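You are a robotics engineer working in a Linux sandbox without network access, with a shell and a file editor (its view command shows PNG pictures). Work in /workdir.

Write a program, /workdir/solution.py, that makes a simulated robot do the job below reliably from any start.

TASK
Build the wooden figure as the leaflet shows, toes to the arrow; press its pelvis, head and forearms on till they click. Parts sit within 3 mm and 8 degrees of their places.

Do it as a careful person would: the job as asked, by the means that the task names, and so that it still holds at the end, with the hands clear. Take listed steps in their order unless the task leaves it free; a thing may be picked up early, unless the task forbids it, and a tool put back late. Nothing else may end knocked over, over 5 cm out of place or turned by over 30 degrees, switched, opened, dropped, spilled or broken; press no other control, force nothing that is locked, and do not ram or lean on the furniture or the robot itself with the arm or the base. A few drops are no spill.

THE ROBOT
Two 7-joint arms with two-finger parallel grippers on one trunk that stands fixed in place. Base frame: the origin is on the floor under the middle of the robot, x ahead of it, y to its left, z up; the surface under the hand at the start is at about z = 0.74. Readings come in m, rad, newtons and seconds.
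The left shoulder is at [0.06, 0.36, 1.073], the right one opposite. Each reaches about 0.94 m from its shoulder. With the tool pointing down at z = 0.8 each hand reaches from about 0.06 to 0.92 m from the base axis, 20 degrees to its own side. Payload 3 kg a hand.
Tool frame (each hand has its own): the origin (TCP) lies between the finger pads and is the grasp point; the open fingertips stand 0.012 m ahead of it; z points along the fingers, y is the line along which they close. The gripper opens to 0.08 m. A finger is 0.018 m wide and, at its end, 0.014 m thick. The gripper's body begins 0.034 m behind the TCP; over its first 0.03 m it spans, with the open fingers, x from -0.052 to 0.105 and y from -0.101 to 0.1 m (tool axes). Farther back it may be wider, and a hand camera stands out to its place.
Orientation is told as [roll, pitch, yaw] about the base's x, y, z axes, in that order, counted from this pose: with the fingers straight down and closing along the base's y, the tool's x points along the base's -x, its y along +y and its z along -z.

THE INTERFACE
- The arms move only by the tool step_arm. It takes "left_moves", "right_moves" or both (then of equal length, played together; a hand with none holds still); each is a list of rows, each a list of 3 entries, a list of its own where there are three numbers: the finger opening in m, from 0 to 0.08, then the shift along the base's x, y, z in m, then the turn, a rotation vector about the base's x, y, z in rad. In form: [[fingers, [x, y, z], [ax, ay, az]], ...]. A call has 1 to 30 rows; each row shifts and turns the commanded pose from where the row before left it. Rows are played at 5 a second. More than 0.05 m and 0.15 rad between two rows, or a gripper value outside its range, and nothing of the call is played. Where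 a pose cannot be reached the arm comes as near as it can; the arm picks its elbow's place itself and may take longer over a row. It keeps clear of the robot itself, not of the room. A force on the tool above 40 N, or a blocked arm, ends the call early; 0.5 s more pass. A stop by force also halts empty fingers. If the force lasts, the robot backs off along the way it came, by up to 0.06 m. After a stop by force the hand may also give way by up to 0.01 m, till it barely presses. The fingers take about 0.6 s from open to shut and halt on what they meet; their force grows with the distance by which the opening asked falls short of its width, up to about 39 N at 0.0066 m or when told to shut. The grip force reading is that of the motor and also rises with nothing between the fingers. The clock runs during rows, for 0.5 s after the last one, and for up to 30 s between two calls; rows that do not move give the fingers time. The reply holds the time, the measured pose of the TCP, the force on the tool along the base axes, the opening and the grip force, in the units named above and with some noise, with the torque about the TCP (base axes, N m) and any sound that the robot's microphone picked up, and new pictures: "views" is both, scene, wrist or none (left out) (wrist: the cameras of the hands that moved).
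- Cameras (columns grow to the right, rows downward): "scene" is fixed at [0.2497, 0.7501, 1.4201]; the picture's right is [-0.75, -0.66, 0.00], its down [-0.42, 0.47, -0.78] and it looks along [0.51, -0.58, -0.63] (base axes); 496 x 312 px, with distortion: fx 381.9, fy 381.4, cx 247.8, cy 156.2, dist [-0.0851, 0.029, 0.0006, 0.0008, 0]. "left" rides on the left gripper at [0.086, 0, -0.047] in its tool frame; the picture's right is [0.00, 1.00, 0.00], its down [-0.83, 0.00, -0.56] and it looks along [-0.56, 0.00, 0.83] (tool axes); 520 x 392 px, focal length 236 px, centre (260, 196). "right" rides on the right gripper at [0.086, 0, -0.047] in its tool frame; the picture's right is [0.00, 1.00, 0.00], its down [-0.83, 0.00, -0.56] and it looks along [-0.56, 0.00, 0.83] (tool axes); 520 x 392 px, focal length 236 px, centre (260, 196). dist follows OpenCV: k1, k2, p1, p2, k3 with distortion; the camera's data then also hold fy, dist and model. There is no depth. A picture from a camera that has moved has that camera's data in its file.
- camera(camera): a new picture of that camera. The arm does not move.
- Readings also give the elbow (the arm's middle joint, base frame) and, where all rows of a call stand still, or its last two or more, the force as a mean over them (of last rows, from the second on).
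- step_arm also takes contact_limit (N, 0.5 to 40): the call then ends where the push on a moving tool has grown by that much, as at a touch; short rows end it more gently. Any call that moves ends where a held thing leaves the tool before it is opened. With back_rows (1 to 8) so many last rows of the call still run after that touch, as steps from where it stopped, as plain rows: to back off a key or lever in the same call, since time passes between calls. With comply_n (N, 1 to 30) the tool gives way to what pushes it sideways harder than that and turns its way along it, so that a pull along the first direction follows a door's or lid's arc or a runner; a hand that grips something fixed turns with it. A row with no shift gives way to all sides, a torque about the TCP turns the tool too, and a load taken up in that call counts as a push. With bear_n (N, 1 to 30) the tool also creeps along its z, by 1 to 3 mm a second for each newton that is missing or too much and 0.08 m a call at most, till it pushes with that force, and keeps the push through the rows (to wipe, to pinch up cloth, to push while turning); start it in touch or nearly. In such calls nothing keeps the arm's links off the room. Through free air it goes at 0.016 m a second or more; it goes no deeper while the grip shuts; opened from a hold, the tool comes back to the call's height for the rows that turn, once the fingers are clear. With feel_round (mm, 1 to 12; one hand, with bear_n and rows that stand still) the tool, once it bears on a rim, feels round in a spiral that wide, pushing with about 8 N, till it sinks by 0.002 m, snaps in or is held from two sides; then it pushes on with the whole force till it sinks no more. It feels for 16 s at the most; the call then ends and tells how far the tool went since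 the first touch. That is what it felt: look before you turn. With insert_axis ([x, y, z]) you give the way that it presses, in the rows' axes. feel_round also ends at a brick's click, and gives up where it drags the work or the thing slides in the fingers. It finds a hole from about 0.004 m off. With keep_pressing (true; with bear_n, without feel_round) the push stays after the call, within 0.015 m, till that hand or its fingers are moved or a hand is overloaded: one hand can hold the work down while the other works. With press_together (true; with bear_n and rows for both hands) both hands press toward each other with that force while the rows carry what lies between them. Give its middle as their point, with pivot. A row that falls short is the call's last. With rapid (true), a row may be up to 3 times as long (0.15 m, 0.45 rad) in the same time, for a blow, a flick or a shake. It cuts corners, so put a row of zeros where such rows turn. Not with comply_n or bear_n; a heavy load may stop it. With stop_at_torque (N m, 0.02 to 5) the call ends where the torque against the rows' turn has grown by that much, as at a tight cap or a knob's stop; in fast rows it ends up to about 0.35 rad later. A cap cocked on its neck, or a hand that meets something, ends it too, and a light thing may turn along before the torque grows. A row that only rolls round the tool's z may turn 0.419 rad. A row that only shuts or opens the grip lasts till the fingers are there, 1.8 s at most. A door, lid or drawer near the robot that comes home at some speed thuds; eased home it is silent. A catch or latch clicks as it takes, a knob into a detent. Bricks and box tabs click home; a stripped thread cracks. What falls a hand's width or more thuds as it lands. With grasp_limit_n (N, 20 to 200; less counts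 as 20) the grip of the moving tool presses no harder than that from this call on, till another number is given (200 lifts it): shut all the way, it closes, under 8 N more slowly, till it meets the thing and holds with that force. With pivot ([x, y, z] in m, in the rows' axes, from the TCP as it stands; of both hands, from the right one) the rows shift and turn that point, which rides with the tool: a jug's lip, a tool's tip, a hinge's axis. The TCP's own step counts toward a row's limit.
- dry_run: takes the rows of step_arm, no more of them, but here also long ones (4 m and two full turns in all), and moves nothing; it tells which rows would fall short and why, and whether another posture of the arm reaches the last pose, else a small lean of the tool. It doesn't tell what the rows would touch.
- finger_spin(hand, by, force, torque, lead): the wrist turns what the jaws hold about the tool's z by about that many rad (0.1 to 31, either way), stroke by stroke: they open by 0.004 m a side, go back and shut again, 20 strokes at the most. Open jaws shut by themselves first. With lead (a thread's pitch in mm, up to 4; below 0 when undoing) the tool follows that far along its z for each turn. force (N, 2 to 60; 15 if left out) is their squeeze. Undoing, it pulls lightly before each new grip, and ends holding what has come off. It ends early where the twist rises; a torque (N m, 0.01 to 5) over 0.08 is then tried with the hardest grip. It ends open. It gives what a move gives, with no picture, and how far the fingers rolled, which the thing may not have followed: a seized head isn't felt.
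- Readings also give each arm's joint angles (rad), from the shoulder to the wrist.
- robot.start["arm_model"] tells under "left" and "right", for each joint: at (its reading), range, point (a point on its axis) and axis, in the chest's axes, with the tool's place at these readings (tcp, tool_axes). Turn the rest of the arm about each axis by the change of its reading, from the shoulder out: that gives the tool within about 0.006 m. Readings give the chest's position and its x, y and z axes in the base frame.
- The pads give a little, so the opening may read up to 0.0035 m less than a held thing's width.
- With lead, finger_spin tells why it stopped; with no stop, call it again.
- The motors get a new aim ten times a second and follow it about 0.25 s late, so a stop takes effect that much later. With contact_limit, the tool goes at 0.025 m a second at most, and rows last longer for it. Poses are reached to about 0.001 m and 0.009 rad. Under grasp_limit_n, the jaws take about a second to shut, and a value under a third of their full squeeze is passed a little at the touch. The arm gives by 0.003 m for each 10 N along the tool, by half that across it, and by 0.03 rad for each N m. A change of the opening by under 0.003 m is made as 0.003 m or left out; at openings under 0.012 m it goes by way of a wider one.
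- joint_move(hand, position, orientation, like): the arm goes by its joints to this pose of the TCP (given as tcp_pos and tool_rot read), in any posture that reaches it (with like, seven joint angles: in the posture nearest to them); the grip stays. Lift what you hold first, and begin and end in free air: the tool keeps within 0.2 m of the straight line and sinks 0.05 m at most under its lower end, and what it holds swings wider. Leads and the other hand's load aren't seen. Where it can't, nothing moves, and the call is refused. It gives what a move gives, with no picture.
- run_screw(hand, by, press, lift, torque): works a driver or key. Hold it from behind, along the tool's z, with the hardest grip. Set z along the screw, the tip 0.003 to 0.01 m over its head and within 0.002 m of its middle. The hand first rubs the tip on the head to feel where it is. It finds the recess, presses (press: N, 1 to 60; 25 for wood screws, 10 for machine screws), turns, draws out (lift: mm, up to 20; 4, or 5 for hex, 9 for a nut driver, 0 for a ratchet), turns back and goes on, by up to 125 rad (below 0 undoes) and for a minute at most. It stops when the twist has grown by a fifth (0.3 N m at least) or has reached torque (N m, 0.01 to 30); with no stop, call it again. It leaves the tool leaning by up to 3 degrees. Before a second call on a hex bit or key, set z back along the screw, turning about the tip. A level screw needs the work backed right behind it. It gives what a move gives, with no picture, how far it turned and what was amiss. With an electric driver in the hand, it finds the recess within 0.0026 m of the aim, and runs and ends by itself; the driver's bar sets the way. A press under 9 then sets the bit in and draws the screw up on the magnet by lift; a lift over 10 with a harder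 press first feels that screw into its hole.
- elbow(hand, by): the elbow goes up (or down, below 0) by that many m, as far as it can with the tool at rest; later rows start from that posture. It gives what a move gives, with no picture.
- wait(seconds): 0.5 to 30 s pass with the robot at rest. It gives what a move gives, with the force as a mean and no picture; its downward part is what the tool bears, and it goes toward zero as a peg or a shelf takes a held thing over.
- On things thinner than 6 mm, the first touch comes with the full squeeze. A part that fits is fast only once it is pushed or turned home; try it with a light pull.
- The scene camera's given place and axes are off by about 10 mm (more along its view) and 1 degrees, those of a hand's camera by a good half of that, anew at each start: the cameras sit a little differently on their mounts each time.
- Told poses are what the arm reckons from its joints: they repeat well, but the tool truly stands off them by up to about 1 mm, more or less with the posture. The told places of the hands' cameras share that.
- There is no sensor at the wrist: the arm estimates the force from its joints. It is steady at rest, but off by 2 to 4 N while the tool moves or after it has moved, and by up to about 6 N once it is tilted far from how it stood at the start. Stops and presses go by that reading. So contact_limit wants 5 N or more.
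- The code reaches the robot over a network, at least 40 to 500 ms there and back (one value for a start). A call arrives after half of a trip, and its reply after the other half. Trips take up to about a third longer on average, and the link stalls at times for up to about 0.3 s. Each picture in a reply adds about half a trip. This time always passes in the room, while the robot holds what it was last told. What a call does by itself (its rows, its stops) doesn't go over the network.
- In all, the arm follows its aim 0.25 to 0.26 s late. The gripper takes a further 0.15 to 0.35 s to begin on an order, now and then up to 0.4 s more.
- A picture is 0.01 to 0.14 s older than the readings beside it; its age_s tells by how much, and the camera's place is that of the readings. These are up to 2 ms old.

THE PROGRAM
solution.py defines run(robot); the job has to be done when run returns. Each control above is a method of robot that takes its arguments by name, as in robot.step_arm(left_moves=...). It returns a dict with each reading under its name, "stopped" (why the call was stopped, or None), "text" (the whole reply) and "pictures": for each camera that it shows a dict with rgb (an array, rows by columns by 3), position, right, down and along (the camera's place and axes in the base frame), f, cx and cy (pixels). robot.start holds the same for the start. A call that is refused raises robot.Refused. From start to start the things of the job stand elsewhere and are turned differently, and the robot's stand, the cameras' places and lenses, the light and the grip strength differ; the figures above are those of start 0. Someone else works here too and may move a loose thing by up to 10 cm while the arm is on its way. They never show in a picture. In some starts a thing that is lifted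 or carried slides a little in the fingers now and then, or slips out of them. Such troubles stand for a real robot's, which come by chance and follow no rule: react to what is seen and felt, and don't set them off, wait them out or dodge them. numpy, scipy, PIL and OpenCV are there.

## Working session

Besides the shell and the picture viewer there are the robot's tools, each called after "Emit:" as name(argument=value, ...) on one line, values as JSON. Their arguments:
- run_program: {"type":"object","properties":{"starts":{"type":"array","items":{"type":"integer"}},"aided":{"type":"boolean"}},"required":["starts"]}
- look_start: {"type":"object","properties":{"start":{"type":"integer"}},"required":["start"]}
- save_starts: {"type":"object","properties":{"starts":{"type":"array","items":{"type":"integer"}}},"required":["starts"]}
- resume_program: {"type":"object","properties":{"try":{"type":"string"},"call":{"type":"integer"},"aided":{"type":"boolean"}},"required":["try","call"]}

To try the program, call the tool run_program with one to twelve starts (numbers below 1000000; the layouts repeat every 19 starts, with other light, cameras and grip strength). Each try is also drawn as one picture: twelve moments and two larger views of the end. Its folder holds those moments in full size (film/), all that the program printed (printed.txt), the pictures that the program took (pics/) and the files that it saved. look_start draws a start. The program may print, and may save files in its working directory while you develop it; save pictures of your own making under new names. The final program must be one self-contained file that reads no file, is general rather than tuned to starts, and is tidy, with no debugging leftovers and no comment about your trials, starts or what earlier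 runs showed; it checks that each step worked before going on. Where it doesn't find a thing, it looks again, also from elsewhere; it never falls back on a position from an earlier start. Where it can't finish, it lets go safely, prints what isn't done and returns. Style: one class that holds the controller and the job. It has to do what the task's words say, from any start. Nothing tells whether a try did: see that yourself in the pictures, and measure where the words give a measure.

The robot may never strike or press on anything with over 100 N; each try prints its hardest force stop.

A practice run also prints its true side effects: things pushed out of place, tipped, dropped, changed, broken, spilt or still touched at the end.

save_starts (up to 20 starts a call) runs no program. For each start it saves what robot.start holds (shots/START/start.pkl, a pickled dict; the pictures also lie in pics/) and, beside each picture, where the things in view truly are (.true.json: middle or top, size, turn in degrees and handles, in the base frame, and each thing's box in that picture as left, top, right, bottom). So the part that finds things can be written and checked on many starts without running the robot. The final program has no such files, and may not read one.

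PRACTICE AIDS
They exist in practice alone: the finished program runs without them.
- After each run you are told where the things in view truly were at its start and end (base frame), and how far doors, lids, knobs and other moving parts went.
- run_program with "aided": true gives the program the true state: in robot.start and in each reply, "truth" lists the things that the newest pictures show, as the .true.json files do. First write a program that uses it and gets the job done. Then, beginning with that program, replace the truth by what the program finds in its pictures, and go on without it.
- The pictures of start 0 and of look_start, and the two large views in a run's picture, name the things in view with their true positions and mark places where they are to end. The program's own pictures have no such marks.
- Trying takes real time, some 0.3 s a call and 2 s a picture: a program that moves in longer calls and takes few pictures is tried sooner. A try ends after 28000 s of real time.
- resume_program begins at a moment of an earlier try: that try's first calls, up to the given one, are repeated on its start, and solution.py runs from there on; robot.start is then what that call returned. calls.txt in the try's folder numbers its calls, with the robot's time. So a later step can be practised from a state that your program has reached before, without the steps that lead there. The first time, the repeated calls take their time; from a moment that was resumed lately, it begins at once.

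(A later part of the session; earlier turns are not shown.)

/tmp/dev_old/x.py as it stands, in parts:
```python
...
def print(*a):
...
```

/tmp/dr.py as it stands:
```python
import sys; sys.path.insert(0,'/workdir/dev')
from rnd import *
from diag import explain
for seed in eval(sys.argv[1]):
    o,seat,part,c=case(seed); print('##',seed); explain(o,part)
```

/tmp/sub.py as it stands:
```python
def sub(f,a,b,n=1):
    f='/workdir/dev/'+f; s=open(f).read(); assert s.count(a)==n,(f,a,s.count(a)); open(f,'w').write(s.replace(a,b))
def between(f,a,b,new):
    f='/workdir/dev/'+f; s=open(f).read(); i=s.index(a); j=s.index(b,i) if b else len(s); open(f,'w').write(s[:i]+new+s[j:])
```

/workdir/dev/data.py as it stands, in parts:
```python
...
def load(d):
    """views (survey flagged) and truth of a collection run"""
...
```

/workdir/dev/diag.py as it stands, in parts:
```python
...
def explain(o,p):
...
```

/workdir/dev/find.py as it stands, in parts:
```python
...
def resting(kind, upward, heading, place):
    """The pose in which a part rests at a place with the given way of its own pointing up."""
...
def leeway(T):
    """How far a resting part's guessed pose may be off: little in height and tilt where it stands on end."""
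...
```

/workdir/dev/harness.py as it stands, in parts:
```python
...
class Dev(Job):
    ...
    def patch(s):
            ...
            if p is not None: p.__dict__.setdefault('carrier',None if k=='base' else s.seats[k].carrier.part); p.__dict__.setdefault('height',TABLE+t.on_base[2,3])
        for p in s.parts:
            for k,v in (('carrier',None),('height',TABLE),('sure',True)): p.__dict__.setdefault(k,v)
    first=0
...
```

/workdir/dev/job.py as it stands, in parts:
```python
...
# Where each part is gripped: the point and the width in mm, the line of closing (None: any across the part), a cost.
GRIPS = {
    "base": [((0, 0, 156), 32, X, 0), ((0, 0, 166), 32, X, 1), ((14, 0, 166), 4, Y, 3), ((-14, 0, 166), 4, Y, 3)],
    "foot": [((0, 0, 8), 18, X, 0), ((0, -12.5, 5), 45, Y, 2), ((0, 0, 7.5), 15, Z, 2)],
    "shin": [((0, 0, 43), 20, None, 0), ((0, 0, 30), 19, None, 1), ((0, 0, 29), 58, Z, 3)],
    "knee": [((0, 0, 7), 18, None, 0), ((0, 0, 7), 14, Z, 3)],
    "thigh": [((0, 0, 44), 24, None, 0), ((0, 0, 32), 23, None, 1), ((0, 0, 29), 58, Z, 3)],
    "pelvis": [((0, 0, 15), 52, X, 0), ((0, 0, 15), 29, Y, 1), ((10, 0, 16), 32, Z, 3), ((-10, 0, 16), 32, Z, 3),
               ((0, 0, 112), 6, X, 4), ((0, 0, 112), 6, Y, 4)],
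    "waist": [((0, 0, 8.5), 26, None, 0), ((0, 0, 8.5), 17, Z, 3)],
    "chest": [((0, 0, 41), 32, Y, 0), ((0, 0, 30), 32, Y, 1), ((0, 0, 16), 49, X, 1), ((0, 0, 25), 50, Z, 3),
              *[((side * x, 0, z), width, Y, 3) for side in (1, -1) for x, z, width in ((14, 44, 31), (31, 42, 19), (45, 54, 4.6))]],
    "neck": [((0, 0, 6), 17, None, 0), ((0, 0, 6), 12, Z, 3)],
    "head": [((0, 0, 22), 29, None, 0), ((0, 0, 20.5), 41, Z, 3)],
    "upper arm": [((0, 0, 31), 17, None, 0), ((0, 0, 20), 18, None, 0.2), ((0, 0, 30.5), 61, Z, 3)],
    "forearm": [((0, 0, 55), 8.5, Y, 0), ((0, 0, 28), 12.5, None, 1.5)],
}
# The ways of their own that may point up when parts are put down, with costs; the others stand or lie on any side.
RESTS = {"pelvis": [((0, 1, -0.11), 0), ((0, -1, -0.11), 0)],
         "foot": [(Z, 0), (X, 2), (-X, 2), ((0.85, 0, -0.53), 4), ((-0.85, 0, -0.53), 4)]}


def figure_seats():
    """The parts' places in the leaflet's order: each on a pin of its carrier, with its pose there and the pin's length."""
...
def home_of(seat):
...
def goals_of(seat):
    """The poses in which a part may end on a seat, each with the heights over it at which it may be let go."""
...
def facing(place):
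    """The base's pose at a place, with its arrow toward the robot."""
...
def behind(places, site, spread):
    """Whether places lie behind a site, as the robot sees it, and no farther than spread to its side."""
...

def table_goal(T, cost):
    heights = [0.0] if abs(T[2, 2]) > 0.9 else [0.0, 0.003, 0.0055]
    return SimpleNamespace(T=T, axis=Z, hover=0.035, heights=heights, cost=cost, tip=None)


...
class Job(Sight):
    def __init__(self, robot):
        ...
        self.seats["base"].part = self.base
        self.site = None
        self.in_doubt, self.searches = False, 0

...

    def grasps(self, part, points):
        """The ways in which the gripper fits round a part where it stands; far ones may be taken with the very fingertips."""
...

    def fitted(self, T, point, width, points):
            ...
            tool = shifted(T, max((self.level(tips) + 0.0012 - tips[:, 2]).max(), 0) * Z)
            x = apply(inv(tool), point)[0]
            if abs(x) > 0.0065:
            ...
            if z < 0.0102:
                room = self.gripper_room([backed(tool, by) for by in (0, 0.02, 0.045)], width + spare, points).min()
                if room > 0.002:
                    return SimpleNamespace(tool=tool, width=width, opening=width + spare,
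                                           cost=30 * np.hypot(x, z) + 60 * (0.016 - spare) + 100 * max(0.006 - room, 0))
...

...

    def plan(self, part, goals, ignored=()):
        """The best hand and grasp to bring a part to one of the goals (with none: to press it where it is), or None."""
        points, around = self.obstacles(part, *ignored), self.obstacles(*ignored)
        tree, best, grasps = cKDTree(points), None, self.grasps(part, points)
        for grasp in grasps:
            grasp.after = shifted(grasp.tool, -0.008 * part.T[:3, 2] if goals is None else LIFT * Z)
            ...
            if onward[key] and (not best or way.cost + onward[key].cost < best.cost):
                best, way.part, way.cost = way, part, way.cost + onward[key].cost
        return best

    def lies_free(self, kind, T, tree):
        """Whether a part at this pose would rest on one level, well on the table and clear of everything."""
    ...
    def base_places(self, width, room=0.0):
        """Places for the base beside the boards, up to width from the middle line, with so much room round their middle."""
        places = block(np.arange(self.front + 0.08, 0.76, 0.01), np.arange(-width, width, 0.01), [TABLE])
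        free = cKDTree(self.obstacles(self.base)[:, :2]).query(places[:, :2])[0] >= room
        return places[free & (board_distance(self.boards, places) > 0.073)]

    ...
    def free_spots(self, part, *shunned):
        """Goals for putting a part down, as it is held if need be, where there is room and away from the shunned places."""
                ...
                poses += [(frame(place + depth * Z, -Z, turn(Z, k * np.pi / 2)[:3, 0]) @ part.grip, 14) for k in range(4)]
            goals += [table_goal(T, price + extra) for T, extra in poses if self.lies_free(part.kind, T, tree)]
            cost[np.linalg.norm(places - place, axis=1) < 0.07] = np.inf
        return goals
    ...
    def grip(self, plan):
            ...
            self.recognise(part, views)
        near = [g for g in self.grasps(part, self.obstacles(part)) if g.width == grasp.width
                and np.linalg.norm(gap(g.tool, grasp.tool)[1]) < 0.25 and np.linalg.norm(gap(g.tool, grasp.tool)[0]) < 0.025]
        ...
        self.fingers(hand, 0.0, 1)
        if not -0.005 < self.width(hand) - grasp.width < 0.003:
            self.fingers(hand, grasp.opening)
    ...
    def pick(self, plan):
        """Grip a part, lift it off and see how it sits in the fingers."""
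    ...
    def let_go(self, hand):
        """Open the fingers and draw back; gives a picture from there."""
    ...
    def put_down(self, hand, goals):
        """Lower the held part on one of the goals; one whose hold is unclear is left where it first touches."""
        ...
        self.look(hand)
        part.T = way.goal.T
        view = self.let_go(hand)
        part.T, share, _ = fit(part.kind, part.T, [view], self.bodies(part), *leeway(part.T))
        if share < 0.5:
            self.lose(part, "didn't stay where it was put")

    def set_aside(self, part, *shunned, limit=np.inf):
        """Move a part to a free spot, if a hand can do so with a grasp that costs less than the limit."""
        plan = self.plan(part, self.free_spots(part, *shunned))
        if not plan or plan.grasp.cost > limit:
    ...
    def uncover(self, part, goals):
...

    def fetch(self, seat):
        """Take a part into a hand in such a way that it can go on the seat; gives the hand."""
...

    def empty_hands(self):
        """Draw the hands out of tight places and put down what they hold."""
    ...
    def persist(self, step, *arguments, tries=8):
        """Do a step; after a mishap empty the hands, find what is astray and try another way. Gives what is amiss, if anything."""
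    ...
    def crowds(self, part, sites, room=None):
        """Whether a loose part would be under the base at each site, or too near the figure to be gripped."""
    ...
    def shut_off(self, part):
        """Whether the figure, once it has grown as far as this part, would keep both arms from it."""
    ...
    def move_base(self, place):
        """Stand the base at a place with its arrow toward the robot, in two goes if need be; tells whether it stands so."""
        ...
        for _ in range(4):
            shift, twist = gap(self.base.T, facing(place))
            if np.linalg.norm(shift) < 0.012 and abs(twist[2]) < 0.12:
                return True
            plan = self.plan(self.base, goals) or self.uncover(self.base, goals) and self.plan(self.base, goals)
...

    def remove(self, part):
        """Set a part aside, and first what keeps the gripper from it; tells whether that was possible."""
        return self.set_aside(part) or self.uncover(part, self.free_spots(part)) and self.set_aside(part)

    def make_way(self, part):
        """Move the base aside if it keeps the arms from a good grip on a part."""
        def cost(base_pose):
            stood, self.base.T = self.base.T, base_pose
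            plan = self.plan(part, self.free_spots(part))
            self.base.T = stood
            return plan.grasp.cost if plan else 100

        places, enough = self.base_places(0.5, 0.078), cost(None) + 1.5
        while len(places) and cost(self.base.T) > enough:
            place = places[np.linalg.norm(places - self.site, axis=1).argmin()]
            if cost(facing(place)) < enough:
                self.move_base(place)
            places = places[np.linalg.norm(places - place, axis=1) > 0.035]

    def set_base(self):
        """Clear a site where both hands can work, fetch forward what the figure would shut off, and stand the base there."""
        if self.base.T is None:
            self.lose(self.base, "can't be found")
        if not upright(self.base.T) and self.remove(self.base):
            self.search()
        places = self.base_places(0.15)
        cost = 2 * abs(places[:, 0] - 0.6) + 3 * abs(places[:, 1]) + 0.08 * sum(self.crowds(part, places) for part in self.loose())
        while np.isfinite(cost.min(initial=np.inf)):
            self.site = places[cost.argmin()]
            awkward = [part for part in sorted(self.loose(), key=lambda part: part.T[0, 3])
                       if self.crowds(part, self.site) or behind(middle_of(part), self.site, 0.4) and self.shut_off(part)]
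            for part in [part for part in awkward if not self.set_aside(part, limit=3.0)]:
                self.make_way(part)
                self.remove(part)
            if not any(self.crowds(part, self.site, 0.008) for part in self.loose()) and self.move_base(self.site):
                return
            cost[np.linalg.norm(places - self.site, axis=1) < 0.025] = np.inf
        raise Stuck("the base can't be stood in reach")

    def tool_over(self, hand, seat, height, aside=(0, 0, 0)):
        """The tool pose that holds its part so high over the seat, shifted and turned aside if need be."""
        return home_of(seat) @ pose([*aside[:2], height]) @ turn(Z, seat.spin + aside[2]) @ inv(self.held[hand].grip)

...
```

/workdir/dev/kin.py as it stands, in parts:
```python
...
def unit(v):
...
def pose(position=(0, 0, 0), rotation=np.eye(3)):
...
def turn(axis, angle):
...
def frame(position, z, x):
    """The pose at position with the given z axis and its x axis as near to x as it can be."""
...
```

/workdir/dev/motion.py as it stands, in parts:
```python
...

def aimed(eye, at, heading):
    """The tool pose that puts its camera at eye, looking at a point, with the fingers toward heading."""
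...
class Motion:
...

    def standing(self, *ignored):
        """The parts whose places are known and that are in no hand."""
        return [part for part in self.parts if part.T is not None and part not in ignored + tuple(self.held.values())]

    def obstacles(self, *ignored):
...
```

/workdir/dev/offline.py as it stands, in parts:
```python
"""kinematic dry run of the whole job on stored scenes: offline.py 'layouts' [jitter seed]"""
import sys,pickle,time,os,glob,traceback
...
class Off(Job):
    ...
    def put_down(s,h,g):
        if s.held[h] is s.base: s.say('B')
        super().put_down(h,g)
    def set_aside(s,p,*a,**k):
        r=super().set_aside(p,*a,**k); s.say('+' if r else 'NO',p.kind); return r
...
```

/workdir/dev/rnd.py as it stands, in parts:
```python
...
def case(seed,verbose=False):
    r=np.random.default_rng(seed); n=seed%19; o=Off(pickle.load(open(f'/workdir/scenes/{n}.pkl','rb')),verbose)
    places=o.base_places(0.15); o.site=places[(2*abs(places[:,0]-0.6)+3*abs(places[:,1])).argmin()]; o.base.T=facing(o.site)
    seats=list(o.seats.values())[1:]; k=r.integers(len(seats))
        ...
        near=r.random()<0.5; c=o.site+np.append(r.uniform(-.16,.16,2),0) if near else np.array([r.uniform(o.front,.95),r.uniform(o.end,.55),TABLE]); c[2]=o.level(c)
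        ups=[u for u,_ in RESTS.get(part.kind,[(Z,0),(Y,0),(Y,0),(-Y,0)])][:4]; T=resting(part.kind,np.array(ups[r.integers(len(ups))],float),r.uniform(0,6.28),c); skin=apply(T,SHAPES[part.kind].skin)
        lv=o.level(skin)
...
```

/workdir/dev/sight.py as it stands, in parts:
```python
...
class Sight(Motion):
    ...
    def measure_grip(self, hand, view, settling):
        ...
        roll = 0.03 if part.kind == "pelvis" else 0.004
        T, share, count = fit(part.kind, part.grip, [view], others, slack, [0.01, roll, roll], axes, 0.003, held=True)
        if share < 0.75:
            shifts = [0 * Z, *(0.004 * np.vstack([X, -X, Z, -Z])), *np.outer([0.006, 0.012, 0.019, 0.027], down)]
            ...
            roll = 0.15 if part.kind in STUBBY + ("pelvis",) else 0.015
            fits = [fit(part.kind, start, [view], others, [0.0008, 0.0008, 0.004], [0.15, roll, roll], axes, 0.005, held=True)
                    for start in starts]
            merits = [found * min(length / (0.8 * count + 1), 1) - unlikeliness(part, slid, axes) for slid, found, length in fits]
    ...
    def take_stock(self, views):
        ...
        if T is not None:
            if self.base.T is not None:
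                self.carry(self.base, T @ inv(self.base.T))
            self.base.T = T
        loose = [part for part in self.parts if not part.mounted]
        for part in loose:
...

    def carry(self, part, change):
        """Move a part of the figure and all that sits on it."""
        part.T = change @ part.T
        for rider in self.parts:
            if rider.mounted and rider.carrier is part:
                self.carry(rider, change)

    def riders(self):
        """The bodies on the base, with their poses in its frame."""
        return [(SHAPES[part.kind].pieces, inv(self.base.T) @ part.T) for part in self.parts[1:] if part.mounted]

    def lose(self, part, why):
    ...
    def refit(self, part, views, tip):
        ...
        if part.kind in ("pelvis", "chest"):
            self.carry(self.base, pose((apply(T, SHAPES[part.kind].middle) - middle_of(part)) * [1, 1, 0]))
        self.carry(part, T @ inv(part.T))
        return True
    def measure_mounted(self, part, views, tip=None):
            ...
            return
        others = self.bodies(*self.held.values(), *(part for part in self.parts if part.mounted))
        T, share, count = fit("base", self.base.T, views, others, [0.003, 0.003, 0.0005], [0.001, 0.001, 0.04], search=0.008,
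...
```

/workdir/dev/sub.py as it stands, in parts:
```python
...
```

```bash
cd /workdir/dev; grep -n "carry(" *.py | cut -c1-170; python3 - <<'E'
from sub import *
# figure(), standing
sub('motion.py','''    def standing(self, *ignored):
        """The parts whose places are known and that are in no hand."""
        return [part for part in self.parts if part.T is not None and part not in ignored + tuple(self.held.values())]
''','''    def figure(self):
        """The base and the parts on it."""
        return [part for part in self.parts if part.mounted]

    def standing(self, *ignored):
        """The parts whose places are known and that no hand carries."""
        ignored = [*ignored, *self.held.values()] + self.figure() * (self.base in self.held.values())
        return [part for part in self.parts if part.T is not None and part not in ignored]
''')
sub('sight.py','''    def carry(self, part, change):
        """Move a part of the figure and all that sits on it."""
        part.T = change @ part.T
        for rider in self.parts:
            if rider.mounted and rider.carrier is part:
                self.carry(rider, change)

    def riders(self):
        """The bodies on the base, with their poses in its frame."""
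        return [(SHAPES[part.kind].pieces, inv(self.base.T) @ part.T) for part in self.parts[1:] if part.mounted]
''','''    def carry(self, part, T):
        """Note a new pose for a part, and for all that sits on it."""
        for rider in self.figure():
            if rider.carrier is part:
                self.carry(rider, T @ inv(part.T) @ rider.T)
        part.T = T

    def riders(self):
        """The bodies on the base, with their poses in its frame."""
        return [(SHAPES[part.kind].pieces, inv(self.base.T) @ part.T) for part in self.figure()[1:]]
''')
sub('sight.py','''            if self.base.T is not None:
                self.carry(self.base, T @ inv(self.base.T))
            self.base.T = T
''','''            self.carry(self.base, T)
''')
sub('sight.py','''self.carry(self.base, pose((apply(T, SHAPES[part.kind].middle) - middle_of(part)) * [1, 1, 0]))
        self.carry(part, T @ inv(part.T))''','''self.carry(self.base, shifted(self.base.T, (apply(T, SHAPES[part.kind].middle) - middle_of(part)) * [1, 1, 0]))
        self.carry(part, T)''')
sub('sight.py','self.carry(self.base, T @ inv(self.base.T))','self.carry(self.base, T)')
sub('sight.py','*(part for part in self.parts if part.mounted))','*self.figure())')
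sub('sight.py','''        T, share, count = fit(part.kind, part.grip, [view], others, slack, [0.01, roll, roll], axes, 0.003, held=True)
''','''        riders = self.riders() if part is self.base else []
        T, share, count = fit(part.kind, part.grip, [view], others, slack, [0.01, roll, roll], axes, 0.003, held=True, riders=riders)
''')
sub('sight.py','''            fits = [fit(part.kind, start, [view], others, [0.0008, 0.0008, 0.004], [0.15, roll, roll], axes, 0.005, held=True)
                    for start in starts]''','''            fits = [fit(part.kind, start, [view], others, [0.0008, 0.0008, 0.004], [0.15, roll, roll], axes, 0.005, held=True,
                        riders=riders) for start in starts]''')
# grips
between('job.py','GRIPS = {','# The ways of their own','''GRIPS = {
    "base": [((0, 0, 156), 32, X, 0), ((0, 0, 166), 32, X, 1), ((0, 0, 177), 32, X, 4),
             ((14, 0, 166), 4, Y, 3), ((-14, 0, 166), 4, Y, 3)],
    "foot": [((0, 0, 8), 18, X, 0), ((0, -12.5, 5), 45, Y, 2), ((0, 0, 7.5), 15, Z, 2)],
    "shin": [((0, 0, 43), 20, None, 0), ((0, 0, 30), 19, None, 1), ((0, 0, 29), 58, Z, 3), ((0, 0, 12), 16.5, None, 4)],
    "knee": [((0, 0, 7), 18, None, 0), ((0, 0, 7), 14, Z, 3)],
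    "thigh": [((0, 0, 44), 24, None, 0), ((0, 0, 32), 23, None, 1), ((0, 0, 29), 58, Z, 3), ((0, 0, 12), 20, None, 4)],
    "pelvis": [((0, 0, 15), 52, X, 0), ((0, 0, 15), 29, Y, 1), ((10, 0, 16), 32, Z, 3), ((-10, 0, 16), 32, Z, 3),
               *[((0, 0, z), 6, line, 4) for z in (55, 112) for line in (X, Y)]],
    "waist": [((0, 0, 8.5), 26, None, 0), ((0, 0, 8.5), 17, Z, 3)],
    "chest": [((0, 0, 41), 32, Y, 0), ((0, 0, 30), 32, Y, 1), ((0, 0, 16), 49, X, 1), ((0, 0, 25), 50, Z, 3),
              *[((side * x, 0, z), width, Y, 3) for side in (1, -1) for x, z, width in ((14, 44, 31), (31, 42, 19), (45, 54, 4.6))]],
    "neck": [((0, 0, 6), 17, None, 0), ((0, 0, 6), 12, Z, 3)],
    "head": [((0, 0, 22), 29, None, 0), ((0, 0, 20.5), 41, Z, 3)],
    "upper arm": [((0, 0, 31), 17, None, 0), ((0, 0, 20), 18, None, 0.2), ((0, 0, 30.5), 61, Z, 3),
                  ((0, 0, 8), 18, None, 4), ((0, 0, 45), 14.5, None, 4)],
    "forearm": [((0, 0, 55), 8.5, Y, 0), ((0, 0, 28), 12.5, None, 1.5), ((0, 0, 10), 15.5, None, 4), ((0, 0, 40), 11, None, 4),
                ((0, 0, 55), 17, X, 4)],
}
# Grasps for want of better ones: by how much the closing fingers turn the part, and how far off its middle they take it.
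MAKESHIFTS = [(0, 0.005), (0, -0.005), (0.35, 0), (-0.35, 0), (0.7, 0), (-0.7, 0)]
''')
sub('job.py','''def table_goal(T, cost):
    heights = [0.0] if abs(T[2, 2]) > 0.9 else [0.0, 0.003, 0.0055]
    return SimpleNamespace(T=T, axis=Z, hover=0.035, heights=heights, cost=cost, tip=None)
''','''def table_goal(T, cost, fall=0.0):
    """A pose on the table in which a part may end; it may be let go up to fall above it."""
    return SimpleNamespace(T=T, axis=Z, hover=0.035, heights=list(np.arange(0, fall + 0.001, 0.003)), cost=cost, tip=None)
''')
sub('job.py','''            goals += [table_goal(T, price + extra) for T, extra in poses if self.lies_free(part.kind, T, tree)]
''','''            goals += [table_goal(T, price + extra, 0.012 if part.kind == "foot" else 0.006 * (abs(T[2, 2]) < 0.9))
                      for T, extra in poses if self.lies_free(part.kind, T, tree)]
''')
between('job.py','    def grasps(self','            x = apply(inv(tool), point)[0]','''    def grasps(self, part, points, skew=0.0, aside=0.0):
        """The ways in which the gripper fits round a part where it stands; far ones may be taken with the very fingertips."""
        points, grasps = np.vstack([points, apply(part.T, SHAPES[part.kind].skin)]), []
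        outward = min((middle_of(part) - arm["points"][1] for arm in self.arms.values()), key=np.linalg.norm)
        for point, width, line, cost in GRIPS[part.kind]:
            point, width = apply(part.T, np.array(point) / 1000), width / 1000
            gripped = pose(point) @ turn(Z, skew) @ pose(-point) @ part.T
            if line is not None:
                lines = [gripped[:3, :3] @ line * side for side in (1, -1)]
            elif abs(gripped[2, 2]) > 0.95:
                lines = [unit(np.cross(gripped[:3, 2], apply(turn(Z, k * np.pi / 6), outward * [1, 1, 0]))) for k in range(12)]
            else:
                lines = [unit(np.cross(gripped[:3, 2], Z)) * side for side in (1, -1)]
            lines = [unit(line * [1, 1, 0.3]) if abs(line[2]) < 0.15 and not part.mounted else line for line in lines if abs(line[2]) < 0.45]
            tilts = [15, 27, 38, 49, 62] + [75, 90] * (part.mounted and part is not self.base)
            for line, tilt in itertools.product(lines, np.radians([0] + tilts + [-tilt for tilt in tilts])):
                T = frame(point, line[2] * line - Z, np.cross(Z, line)) @ turn(Y, tilt)
                for shy in (0, 0.008):
                    grasp = self.fitted(T @ pose([aside, 0, -shy]), point, width, points, 0.035 * abs(skew))
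                    if grasp:
                        lean = np.arccos(np.clip(-T[:3, 2] @ part.T[:3, 2], -1, 1)) if part.mounted else abs(tilt)
                        grasp.grip, grasp.cost = inv(grasp.tool) @ gripped, grasp.cost + cost + lean + 50 * shy
                        grasps.append(grasp)
                        if np.linalg.norm(outward) < 0.89 or T[:3, 2] @ unit(outward) < 0.5:
                            break
        return grasps

    def fitted(self, T, point, width, points, wider):
        """A grasp at tool pose T, raised till the fingertips are off the table, if the pads still meet the point and there is room."""
        for spare in (0.016, 0.008):
            opening = min(width + spare + wider, OPEN)
            tips = apply(T, np.vstack([block(*box.T) for box in gripper_boxes(opening)[:4]]))
            tool = shifted(T, max((self.level(tips) + 0.0012 - tips[:, 2]).max(), 0) * Z)
''')
sub('job.py','''for by in (0, 0.02, 0.045)], width + spare, points).min()''','''for by in (0, 0.02, 0.045)], opening, points).min()''')
sub('job.py','width=width, opening=width + spare,','width=width, opening=opening,')
sub('job.py','def plan(self, part, goals, ignored=()):','def plan(self, part, goals, ignored=(), makeshift=(0, 0)):')
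sub('job.py','None, self.grasps(part, points)\n','None, self.grasps(part, points, *makeshift)\n')
sub('job.py','best, way.part, way.cost = way, part, way.cost + onward[key].cost','best, way.part, way.makeshift, way.cost = way, part, makeshift, way.cost + onward[key].cost')
sub('job.py','self.grasps(part, self.obstacles(part)) if g.width','self.grasps(part, self.obstacles(part), *plan.makeshift) if g.width')
sub('job.py','if not -0.005 < self.width(hand) - grasp.width < 0.003:','if not -0.005 < self.width(hand) - grasp.width < 0.003 + 0.03 * abs(plan.makeshift[0]):')
sub('job.py','cKDTree(self.obstacles(self.base)[:, :2])','cKDTree(self.obstacles(*self.figure())[:, :2])')
sub('job.py','''        part.T = way.goal.T
        view = self.let_go(hand)
        part.T, share, _ = fit(part.kind, part.T, [view], self.bodies(part), *leeway(part.T))
''','''        self.carry(part, way.goal.T)
        view = self.let_go(hand)
        T, share, _ = fit(part.kind, part.T, [view], self.bodies(part), *leeway(part.T))
        self.carry(part, T)
''')
sub('job.py','''    def set_aside(self, part, *shunned, limit=np.inf):
        """Move a part to a free spot, if a hand can do so with a grasp that costs less than the limit."""
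        plan = self.plan(part, self.free_spots(part, *shunned))''','''    def set_aside(self, part, *shunned, limit=np.inf, makeshift=(0, 0)):
        """Move a part to a free spot, if a hand can do so with a grasp that costs less than the limit."""
        plan = self.plan(part, self.free_spots(part, *shunned), makeshift=makeshift)''')
between('job.py','    def fetch(self','    def empty_hands','''    def remove(self, part):
        """Set a part aside, if need be after what keeps the gripper from it, or with a makeshift; tells whether that was possible."""
        return (self.set_aside(part) or self.uncover(part, self.free_spots(part)) and self.set_aside(part)
                or any(self.set_aside(part, makeshift=makeshift) for makeshift in MAKESHIFTS))

    def ease(self, part):
        """Make a part easier to take: move it, its neighbours or, as long as that can be lifted, the base."""
        if self.set_aside(part) or self.uncover(part, self.free_spots(part)):
            return True
        if not self.seats["pelvis"].part:
            self.make_way(part)
        return self.remove(part)

    def fetch(self, seat):
        """Take a part into a hand in such a way that it can go on the seat; gives the hand."""
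        for _ in range(4):
            if not self.seats["pelvis"].part and not close(self.base.T, self.base_home, 0.04, 0.4):
                self.set_base()
            parts = [part for part in self.loose() if part.kind == seat.kind]
            plans = [plan for plan in (self.plan(part, goals_of(seat)) for part in parts) if plan]
            if plans:
                plan = min(plans, key=lambda plan: plan.cost)
                self.pick(plan)
                return plan.hand
            if not any(self.ease(part) for part in parts):
                break
        self.suspect(seat.kind, home_of(seat))
        raise Stuck(f"no {seat.kind} can be taken")

''')
between('job.py','''    def remove(self, part):
        """Set a part aside, and first''','    def tool_over','''    def make_way(self, part):
        """Move the base aside if it keeps the arms from a good grip on a part."""
        def cost(base_pose):
            stood = self.base.T
            self.carry(self.base, base_pose)
            plan = self.plan(part, self.free_spots(part))
            self.carry(self.base, stood)
            return plan.grasp.cost if plan else 100

        places, enough = self.base_places(0.5, 0.078), cost(pose(-Z)) + 1.5
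        while len(places) and cost(self.base.T) > enough:
            place = places[np.linalg.norm(places - self.site, axis=1).argmin()]
            if cost(facing(place)) < enough:
                self.move_base(place)
            places = places[np.linalg.norm(places - place, axis=1) > 0.035]

    def set_base(self):
        """Clear a site where both hands can work, fetch forward what the figure would shut off, and stand the base there."""
        if self.base.T is None:
            self.lose(self.base, "can't be found")
        if not upright(self.base.T):
            self.remove(self.base)
            self.lose(self.base, "had fallen over")
        places = self.base_places(0.15)
        cost = 2 * abs(places[:, 0] - 0.6) + 3 * abs(places[:, 1]) + 0.08 * sum(self.crowds(part, places) for part in self.loose())
        while np.isfinite(cost.min(initial=np.inf)):
            self.site = places[cost.argmin()]
            awkward = [part for part in sorted(self.loose(), key=lambda part: part.T[0, 3])
                       if self.crowds(part, self.site) or behind(middle_of(part), self.site, 0.4) and self.shut_off(part)]
            for part in [part for part in awkward if not self.set_aside(part, limit=3.0)]:
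                self.make_way(part)
                self.remove(part)
            if not any(self.crowds(part, self.site, 0.008) for part in self.loose()) and self.move_base(self.site):
                break
            cost[np.linalg.norm(places - self.site, axis=1) < 0.025] = np.inf
        self.base_home, self.site = self.base.T, self.base.T[:3, 3]

''')
sub('job.py','''            shift, twist = gap(self.base.T, facing(place))
            if np.linalg.norm(shift) < 0.012 and abs(twist[2]) < 0.12:
''','''            if close(self.base.T, facing(place), 0.012, 0.12):
''')
sub('job.py','''*plan.makeshift) if g.width == grasp.width
                and np.linalg.norm(gap(g.tool, grasp.tool)[1]) < 0.25 and np.linalg.norm(gap(g.tool, grasp.tool)[0]) < 0.025]''','''*plan.makeshift)
                if g.width == grasp.width and close(g.tool, grasp.tool, 0.025, 0.25)]''')
sub('job.py','        self.site = None\n','        self.site = self.base_home = None\n')
sub('motion.py','def aimed(','''def close(A, B, shift, twist):
    """Whether two poses differ by less than a shift and a turn."""
    return bool((np.linalg.norm(gap(A, B), axis=1) < [shift, twist]).all())


def aimed(''')
sub('rnd.py','o.base.T=facing(o.site)','o.base.T=o.base_home=facing(o.site)')
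sub('harness.py','''        for p in s.parts:
            for k,v''','''        if s.base_home is None and s.site is not None: s.base_home=facing(s.site)
        for p in s.parts:
            for k,v''')
E
grep -n "close" vision.py find.py kin.py net.py | cut -c1-140
export OPENBLAS_NUM_THREADS=1; (python3 rnd.py '[7,15,45,52,86,38,75,40,89]' > /tmp/r1.txt 2>&1 &  python3 rnd.py '[43,64,42,47,49,57,79,81,108,123]' > /tmp/r2.txt 2>&1; wait); cat /tmp/r1.txt /tmp/r2.txt | cut -c1-200
```

```text
sight.py:138:                self.carry(self.base, T @ inv(self.base.T))
sight.py:176:    def carry(self, part, change):
sight.py:181:                self.carry(rider, change)
sight.py:226:            self.carry(self.base, pose((apply(T, SHAPES[part.kind].middle) - middle_of(part)) * [1, 1, 0]))
sight.py:227:        self.carry(part, T @ inv(part.T))
sight.py:242:            self.carry(self.base, T @ inv(self.base.T))
vision.py:233:                close = np.linalg.norm(points - near, axis=1) < 0.045
vision.py:234:                points, normals, materials = points[close], normals[close], materials[close]
7 ok forearm at [ 0.85 -0.32] rel [ 0.24 -0.32] lev0 up0.0 fix49 wall273 4s NO forearm; NO forearm; NO forearm; NO forearm; NO forearm; NO forearm; + forearm
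15 ok forearm at [ 0.65 -0.62] rel [ 0.05 -0.62] lev0 up0.0 fix164 wall75 20s NO forearm; NO forearm; NO forearm; NO forearm; + forearm
45 ok forearm at [0.86 0.1 ] rel [0.25 0.1 ] lev0 up0.0 fix129 wall355 25s NO forearm; NO forearm; NO forearm; NO forearm; NO forearm; NO forearm; + forearm
52 FAIL forearm at [ 0.62 -0.7 ] rel [ 0.01 -0.67] lev0 up0.0 fix205 wall40 4s NO forearm; NO forearm; NO forearm; NO forearm; NO forearm; NO forearm; NO forearm; NO forearm; !! n
86 ok forearm at [ 0.53 -0.05] rel [-0.07 -0.05] lev0 up0.0 fix239 wall542 12s NO forearm; NO forearm; + forearm
38 ok knee at [0.67 0.04] rel [0.07 0.04] lev0 up0.0 fix154 wall535 37s NO knee; B; + knee; B
75 FAIL neck at [0.66 0.06] rel [0.05 0.06] lev0 up1.0 fix170 wall511 2s NO neck; NO neck; NO neck; NO neck; NO neck; NO neck; NO neck; NO neck; !! no neck can be taken
40 ok waist at [ 0.91 -0.46] rel [ 0.32 -0.46] lev0 up0.0 fix359 wall84 5s NO waist; NO waist; NO waist; NO waist; NO waist; + waist
89 FAIL upper arm at [ 0.79 -0.65] rel [ 0.18 -0.65] lev0 up0.0 fix281 wall44 5s NO upper arm; NO upper arm; NO upper arm; NO upper arm; NO upper arm; NO upper arm; NO upper arm; NO
43 ok pelvis at [ 0.9 -0.3] rel [ 0.3 -0.3] lev0 up-0.1 fix104 wall311 12s NO pelvis; NO pelvis; NO pelvis; NO pelvis; + pelvis
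64 ok pelvis at [0.76 0.04] rel [0.16 0.04] lev0 up-0.1 fix187 wall453 15s NO pelvis; B; + pelvis
42 FAIL foot at [0.84 0.3 ] rel [0.24 0.3 ] lev0 up0.0 fix65 wall367 20s + foot; + foot; + foot; + foot; !! no foot can be taken
47 FAIL foot at [ 0.71 -0.41] rel [ 0.11 -0.41] lev0 up0.0 fix115 wall132 21s + foot; + foot; + foot; + foot; !! no foot can be taken
49 FAIL foot at [0.67 0.13] rel [0.07 0.13] lev0 up0.0 fix107 wall545 26s + foot; + foot; + foot; + foot; !! no foot can be taken
57 FAIL foot at [ 0.71 -0.05] rel [ 0.11 -0.05] lev0 up0.0 fix75 wall493 26s + foot; + foot; + foot; + foot; !! no foot can be taken
79 FAIL foot at [ 0.59 -0.04] rel [-0.01 -0.04] lev22 up0.0 fix92 wall431 30s + foot; + foot; + foot; + foot; !! no foot can be taken
81 FAIL foot at [0.74 0.04] rel [0.13 0.04] lev0 up0.0 fix150 wall476 21s + foot; + foot; + foot; + foot; !! no foot can be taken
108 FAIL foot at [0.6  0.13] rel [-0.01  0.13] lev8 up0.0 fix32 wall474 28s + foot; + foot; + foot; + foot; !! no foot can be taken
123 FAIL foot at [ 0.92 -0.23] rel [ 0.32 -0.23] lev0 up-0.5 fix119 wall305 19s NO foot; + chest; + foot; + foot; + foot; !! no foot can be taken
```

```bash
cd /workdir/dev; sed -i 's/close = np.linalg.norm(points - near, axis=1) < 0.045/nearby = np.linalg.norm(points - near, axis=1) < 0.045/; s/points\[close\], normals\[close\], materials\[close\]/points[nearby], normals[nearby], materials[nearby]/' vision.py; export OPENBLAS_NUM_THREADS=1; python3 /tmp/dr2.py | grep -v "^0.015" | cut -c1-150; python3 rnd.py '[81]' -v | cut -c1-150
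```

```text
80 [(np.float64(1.0), np.float64(0.9)), (np.float64(1.0), np.float64(0.9)), (np.float64(0.0), np.float64(5.9)), (np.float64(0.0), np.float64(5.9)), (n
0.045 [ 0.  0. -1.] 0.0 inhand [ 1. -0.  0.] up None mount None
0.045 [ 0.25  0.08 -0.97] 0.26 inhand [ 0.97 -0.    0.26] up None mount None
0.045 [ 0.43  0.13 -0.89] 0.45 inhand [ 0.89 -0.    0.45] up None mount None
0.045 [ 0.59  0.18 -0.79] 0.62 inhand [ 0.79 -0.    0.62] up None mount None
0.045 [ 0.72  0.22 -0.66] 0.75 inhand [0.66 0.   0.75] up None mount None
0.045 [-0.25 -0.08 -0.97] -0.26 inhand [ 0.97 -0.   -0.26] up None mount None
0.045 [ 0.  0. -1.] 0.0 inhand [-1.  0.  0.] up None mount None
0.045 [-0.25 -0.08 -0.97] 0.26 inhand [-0.97  0.   -0.26] up None mount None
0.045 [-0.43 -0.13 -0.89] 0.45 inhand [-0.89  0.   -0.45] up None mount None
0.045 [-0.59 -0.18 -0.79] 0.62 inhand [-0.79  0.   -0.62] up None mount None
0.045 [-0.72 -0.22 -0.66] 0.75 inhand [-0.66 -0.   -0.75] up None mount None
0.045 [ 0.25  0.08 -0.97] -0.26 inhand [-0.97  0.    0.26] up None mount None
0 grip foot left [0.75 0.04 0.75] w0.015 tilt15 cost9.4
+ foot
16 grip foot left [0.56 0.26 0.75] w0.045 tilt15 cost8.0
+ foot
31 grip foot left [0.55 0.26 0.76] w0.045 tilt0 cost6.4
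+ foot
45 grip foot left [0.56 0.26 0.75] w0.045 tilt0 cost8.0
+ foot
!! no foot can be taken
81 FAIL foot at [0.74 0.04] rel [0.13 0.04] lev0 up0.0 fix150 wall476 22s + foot; + foot; + foot; + foot; !! no foot can be taken
```

```bash
cd /workdir/dev; python3 - <<'E'
from sub import *
sub('job.py','''         "foot": [(Z, 0), (X, 2), (-X, 2), ((0.85, 0, -0.53), 4), ((-0.85, 0, -0.53), 4)]}''','''         "foot": [(Z, 0), *[((side * x, 0, z), cost) for x, z, cost in ((0.47, 0.88, 1), (1, 0, 4), (0.85, -0.53, 7)) for side in (1, -1)]]}''')
sub('rnd.py',"ups=[u for u,_ in RESTS.get(part.kind,[(Z,0),(Y,0),(Y,0),(-Y,0)])][:4]","ups=[Z,X,-X,(0.85,0,-0.53)] if part.kind=='foot' else [u for u,_ in RESTS.get(part.kind,[(Z,0),(Y,0),(Y,0),(-Y,0)])][:4]")
sub('offline.py',"""        super().put_down(h,g)
""","""        p=s.held[h]; super().put_down(h,g)
        if p.kind=='foot' and p.T[2,2]>0.8: p.T=frame([*p.T[:2,3],s.level(p.T[:3,3])],Z,p.T[:3,0]) if 0 else resting('foot',Z,np.arctan2(p.T[1,1],p.T[0,1])+np.pi/2,np.append(middle_of(p)[:2],s.level(p.T[:3,3])))
""")
E
grep -n "^UPWARD" -A5 find.py; export OPENBLAS_NUM_THREADS=1; (python3 rnd.py '[42,47,49,57]' > /tmp/r1.txt 2>&1 &  python3 rnd.py '[79,81,108,123]' > /tmp/r2.txt 2>&1; wait); cat /tmp/r1.txt /tmp/r2.txt | cut -c1-200; python3 /tmp/dr.py '[52,75,89]' | cut -c1-200
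```

```text
5:UPWARD = {"foot": (Z, -Z, X, -X), "shin": (Z, -Z, Y), "knee": (Z, Y, Y + Z), "thigh": (Z, -Z, Y), "pelvis": (Z, Y),
6-          "waist": (Z, Y, Y + Z), "chest": (Z, -Z, Y), "neck": (Z, Y), "head": (Z, Y), "upper arm": (Z, Y),
7-          "forearm": (Z, Y, X)}
8-
9-
10-def share_seen(views, masks, points, reach=0.6):
42 ok foot at [0.84 0.3 ] rel [0.24 0.3 ] lev0 up0.0 fix65 wall367 3s + foot
47 ok foot at [ 0.71 -0.41] rel [ 0.11 -0.41] lev0 up0.0 fix115 wall132 3s + foot
49 ok foot at [0.67 0.13] rel [0.07 0.13] lev0 up0.0 fix107 wall545 15s + foot; + foot
57 ok foot at [ 0.71 -0.05] rel [ 0.11 -0.05] lev0 up0.0 fix75 wall493 14s + foot; + foot
79 ok foot at [ 0.59 -0.04] rel [-0.01 -0.04] lev22 up0.0 fix92 wall431 15s + foot; + foot
81 ok foot at [0.74 0.04] rel [0.13 0.04] lev0 up0.0 fix150 wall476 12s + foot; + foot
108 ok foot at [0.6  0.13] rel [-0.01  0.13] lev8 up0.0 fix32 wall474 10s + foot
123 FAIL foot at [ 0.92 -0.23] rel [ 0.32 -0.23] lev0 up-0.5 fix119 wall305 21s NO foot; + chest; + foot; + foot; + foot; !! no foot can be taken
## 52
base [ 0.6  -0.03] front 0.3940000000000002 forearm [ 0.62 -0.7   0.75] [ 0.94 -0.33  0.  ] []
grasps 0 w/o others 0 spots 72
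0
## 75
base [0.6 0. ] front 0.44400000000000023 neck [0.66 0.06 0.75] [0. 0. 1.] []
grasps 0 w/o others 0 spots 72
0
## 89
base [0.6 0. ] front 0.34400000000000014 upper arm [ 0.79 -0.65  0.75] [-0.97 -0.25  0.  ] []
grasps 0 w/o others 0 spots 72
0
```

```bash
cd /workdir/dev; cat > /tmp/dr3.py <<'E'
import sys; sys.path.insert(0,'/workdir/dev')
from rnd import *
from diag import explain
for seed in eval(sys.argv[1]):
    o,seat,part,c=case(seed); print('##',seed,c,o.site,o.end,o.back)
    for m in MAKESHIFTS:
        g0=Job.grasps; o.grasps=lambda p,pts,*a:g0(o,p,pts,*m); print(m); explain(o,part)
E
export OPENBLAS_NUM_THREADS=1; python3 /tmp/dr3.py '[75,89]' | grep -v "^base" | cut -c1-150 | head -70; TRIES=3 python3 rnd.py '[123]'
```

```text
## 75 [0.66 0.06 0.74] [0.6  0.   0.74] -0.5239999999999997 1.1680000000000008
(0, 0.005)
grasps 1 w/o others 6 spots 72
w0.017 z[ 0.  0. -1.] x[0.84 0.55 0.  ] ['room2', 'room-54']
1
(0, -0.005)
grasps 0 w/o others 4 spots 72
0
(0.35, 0)
grasps 0 w/o others 0 spots 72
0
(-0.35, 0)
grasps 0 w/o others 0 spots 72
0
(0.7, 0)
grasps 0 w/o others 0 spots 72
0
(-0.7, 0)
grasps 0 w/o others 0 spots 72
0
## 89 [ 0.79 -0.65  0.74] [0.6  0.   0.74] -0.6739999999999998 1.0700000000000007
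(0, 0.005)
grasps 0 w/o others 0 spots 72
0
(0, -0.005)
grasps 0 w/o others 0 spots 72
0
(0.35, 0)
grasps 0 w/o others 0 spots 72
0
(-0.35, 0)
grasps 0 w/o others 0 spots 72
0
(0.7, 0)
grasps 0 w/o others 0 spots 72
0
(-0.7, 0)
grasps 0 w/o others 0 spots 72
0
123 ok foot at [ 0.92 -0.23] rel [ 0.32 -0.23] lev0 up-0.5 fix119 wall305 19s NO foot; + chest; + foot; + foot; + foot; !! no foot can be taken
```

```bash
cd /workdir/dev; cat > /tmp/dr4.py <<'E'
import sys; sys.path.insert(0,'/workdir/dev')
from rnd import *
o,seat,part,c=case(89); pts=apply(part.T,SHAPES[part.kind].skin); print(pts.min(0)*1000,pts.max(0)*1000,o.end)
point=apply(part.T,[0,0,.0305]); line=part.T[:3,2]
for side in (1,-1):
  for tilt in np.radians([0,15,27,38,49,-15,-27,-38,-49]):
    l=line*side; T=frame(point,l[2]*l-Z,np.cross(Z,l))@turn(Y,tilt); T[2,3]=TABLE+.016
    corners=np.vstack([block(*b.T) for b in gripper_boxes(.069)]); P=apply(T,corners)
    print(side,round(tilt,2),o.gripper_room([T],.069,pts)*1000,'wall',(o.wall_distance(P).min()*1000).round(),corners[o.wall_distance(P).argmin()]*1000,'low',(1000*(P[:,2].min()-TABLE)).round())
E
python3 /tmp/dr4.py
```

```text
[ 750.24 -662.68  740.  ] [ 811.17 -637.12  757.54] -0.6739999999999998
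1 0.0 [-70.3] wall -65.0 [107.  16. -70.] low 4.0
1 0.26 [-58.49] wall -53.0 [107.  16. -33.] low 2.0
1 0.47 [-44.48] wall -39.0 [107.  16. -33.] low 1.0
1 0.66 [-28.64] wall -24.0 [107.  16. -33.] low 1.0
1 0.86 [-10.51] wall -6.0 [107.  16. -33.] low 1.0
1 -0.26 [-84.32] wall -79.0 [107.  16. -70.] low 2.0
1 -0.47 [-103.96] wall -99.0 [  48.   48. -200.] low -3.0
1 -0.66 [-130.5] wall -125.0 [  48.   48. -200.] low -24.0
1 -0.86 [-151.3] wall -146.0 [  48.   48. -200.] low -43.0
-1 0.0 [-21.05] wall -16.0 [ -48.  -48. -200.] low 4.0
-1 0.26 [-69.62] wall -65.0 [ -48.  -48. -200.] low 2.0
-1 0.47 [-103.96] wall -99.0 [ -48.  -48. -200.] low 1.0
-1 0.66 [-130.5] wall -125.0 [ -48.  -48. -200.] low 1.0
-1 0.86 [-151.3] wall -146.0 [ -48.  -48. -200.] low 1.0
-1 -0.26 [-5.44] wall -0.0 [-53. -17. -44.] low 2.0
-1 -0.47 [-1.17] wall 12.0 [-53. -17. -44.] low -3.0
-1 -0.66 [-21.87] wall 16.0 [ -9.  -49.5  12. ] low -24.0
-1 -0.86 [-41.1] wall 16.0 [ -9.  -49.5  12. ] low -43.0
```

```bash
cd /workdir/dev; python3 - <<'E'
from sub import *
sub('job.py','''    "neck": [((0, 0, 6), 17, None, 0), ((0, 0, 6), 12, Z, 3)],''','''    "neck": [((0, 0, 6), 17, None, 0), ((0, 0, 6), 12, Z, 3), ((0, 0, 3), 17, None, 4), ((0, 0, 9), 17, None, 4)],''')
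sub('job.py','''                ((0, 0, 55), 17, X, 4)],''','''                ((0, 0, 55), 17, X, 4), ((0, 0, 35), 70.5, Z, 6)],''')
sub('job.py','apply(turn(Z, k * np.pi / 6), outward * [1, 1, 0])','apply(turn(Z, k * np.pi / 6 + skew), outward * [1, 1, 0])')
E
export OPENBLAS_NUM_THREADS=1; python3 rnd.py '[75,52]' | cut -c1-200; cat offall.sh; cat > /tmp/d74b.py <<'E'
import sys; sys.path.insert(0,'/workdir/dev')
from rnd import *
sc=pickle.load(open('/workdir/runs/026_start74/scene.pkl','rb')); o=Off(sc,True); st=pickle.load(open('/workdir/runs/026_start74/state4.pkl','rb'))
for k in('parts','base','seats','site'): setattr(o,k,st[k])
o.base_home=o.base.T; print([(p.kind,p.T[:2,3]) for p in o.parts if p.kind in('foot','base')])
for s in list(o.seats.values())[1:4]: print(s.name,Job.persist(o,o.mount,s,tries=1),o.base.T[:2,3])
E
python3 /tmp/d74b.py
```

```text
75 ok neck at [0.66 0.06] rel [0.05 0.06] lev0 up1.0 fix170 wall511 8s NO neck; NO neck; NO neck; NO neck; + neck
52 FAIL forearm at [ 0.62 -0.7 ] rel [ 0.01 -0.67] lev0 up0.0 fix205 wall40 5s NO forearm; NO forearm; NO forearm; NO forearm; NO forearm; NO forearm; NO forearm; NO forearm; !! n
#!/bin/bash
export OPENBLAS_NUM_THREADS=1; cd /workdir/dev
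L=${1:-list(range(19))}
timeout 560 python3 offline.py "($L)[0::2]" $2 > /tmp/o0 2>&1 & timeout 560 python3 offline.py "($L)[1::2]" $2 > /tmp/o1 2>&1; wait; cat /tmp/o0 /tmp/o1 | sort -n | cut -c1-260
[('base', array([0.6, 0. ])), ('foot', array([0.6 , 0.01])), ('foot', array([0.85, 0.04]))]
left foot None [0.6 0. ]
NO foot
6 grip base right [0.6  0.   0.74] w0.032 tilt0 cost0.1
B
21 grip foot left [0.85 0.04 0.74] w0.045 tilt38 cost5.8
+ foot
38 grip foot left [0.72 0.19 0.74] w0.018 tilt0 cost0.9
right foot None [ 0.58 -0.03]
55 grip shin left [0.54 0.33 0.74] w0.02 tilt0 cost-0.2
left shin None [ 0.58 -0.03]
```

```bash
cd /workdir/dev; sed -i 's/self.base_home, 0.04, 0.4)/self.base_home, 0.02, 0.3)/' job.py; ./offall.sh '[4,5,6,7,8,9]'; cat ../solution.py
```

```text
4 ok 439 101s site[0.63 0.  ] + thigh; + shin; B; + pelvis
5 ok 463 179s site[ 0.6  -0.01] + foot; NO chest; B; + chest; B; + thigh
6 ok 444 145s site[0.6 0. ] + upper arm; NO head; B; + head; B
7 ok 468 148s site[ 0.62 -0.02] NO pelvis; B; + pelvis; B; + shin; + head
8 ok 444 109s site[0.67 0.  ] + shin; B; + thigh; + foot
9 ok 407 98s site[0.58 0.  ] + neck; B
import sys; sys.path.insert(0,'/workdir/dev')
from harness import run
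```

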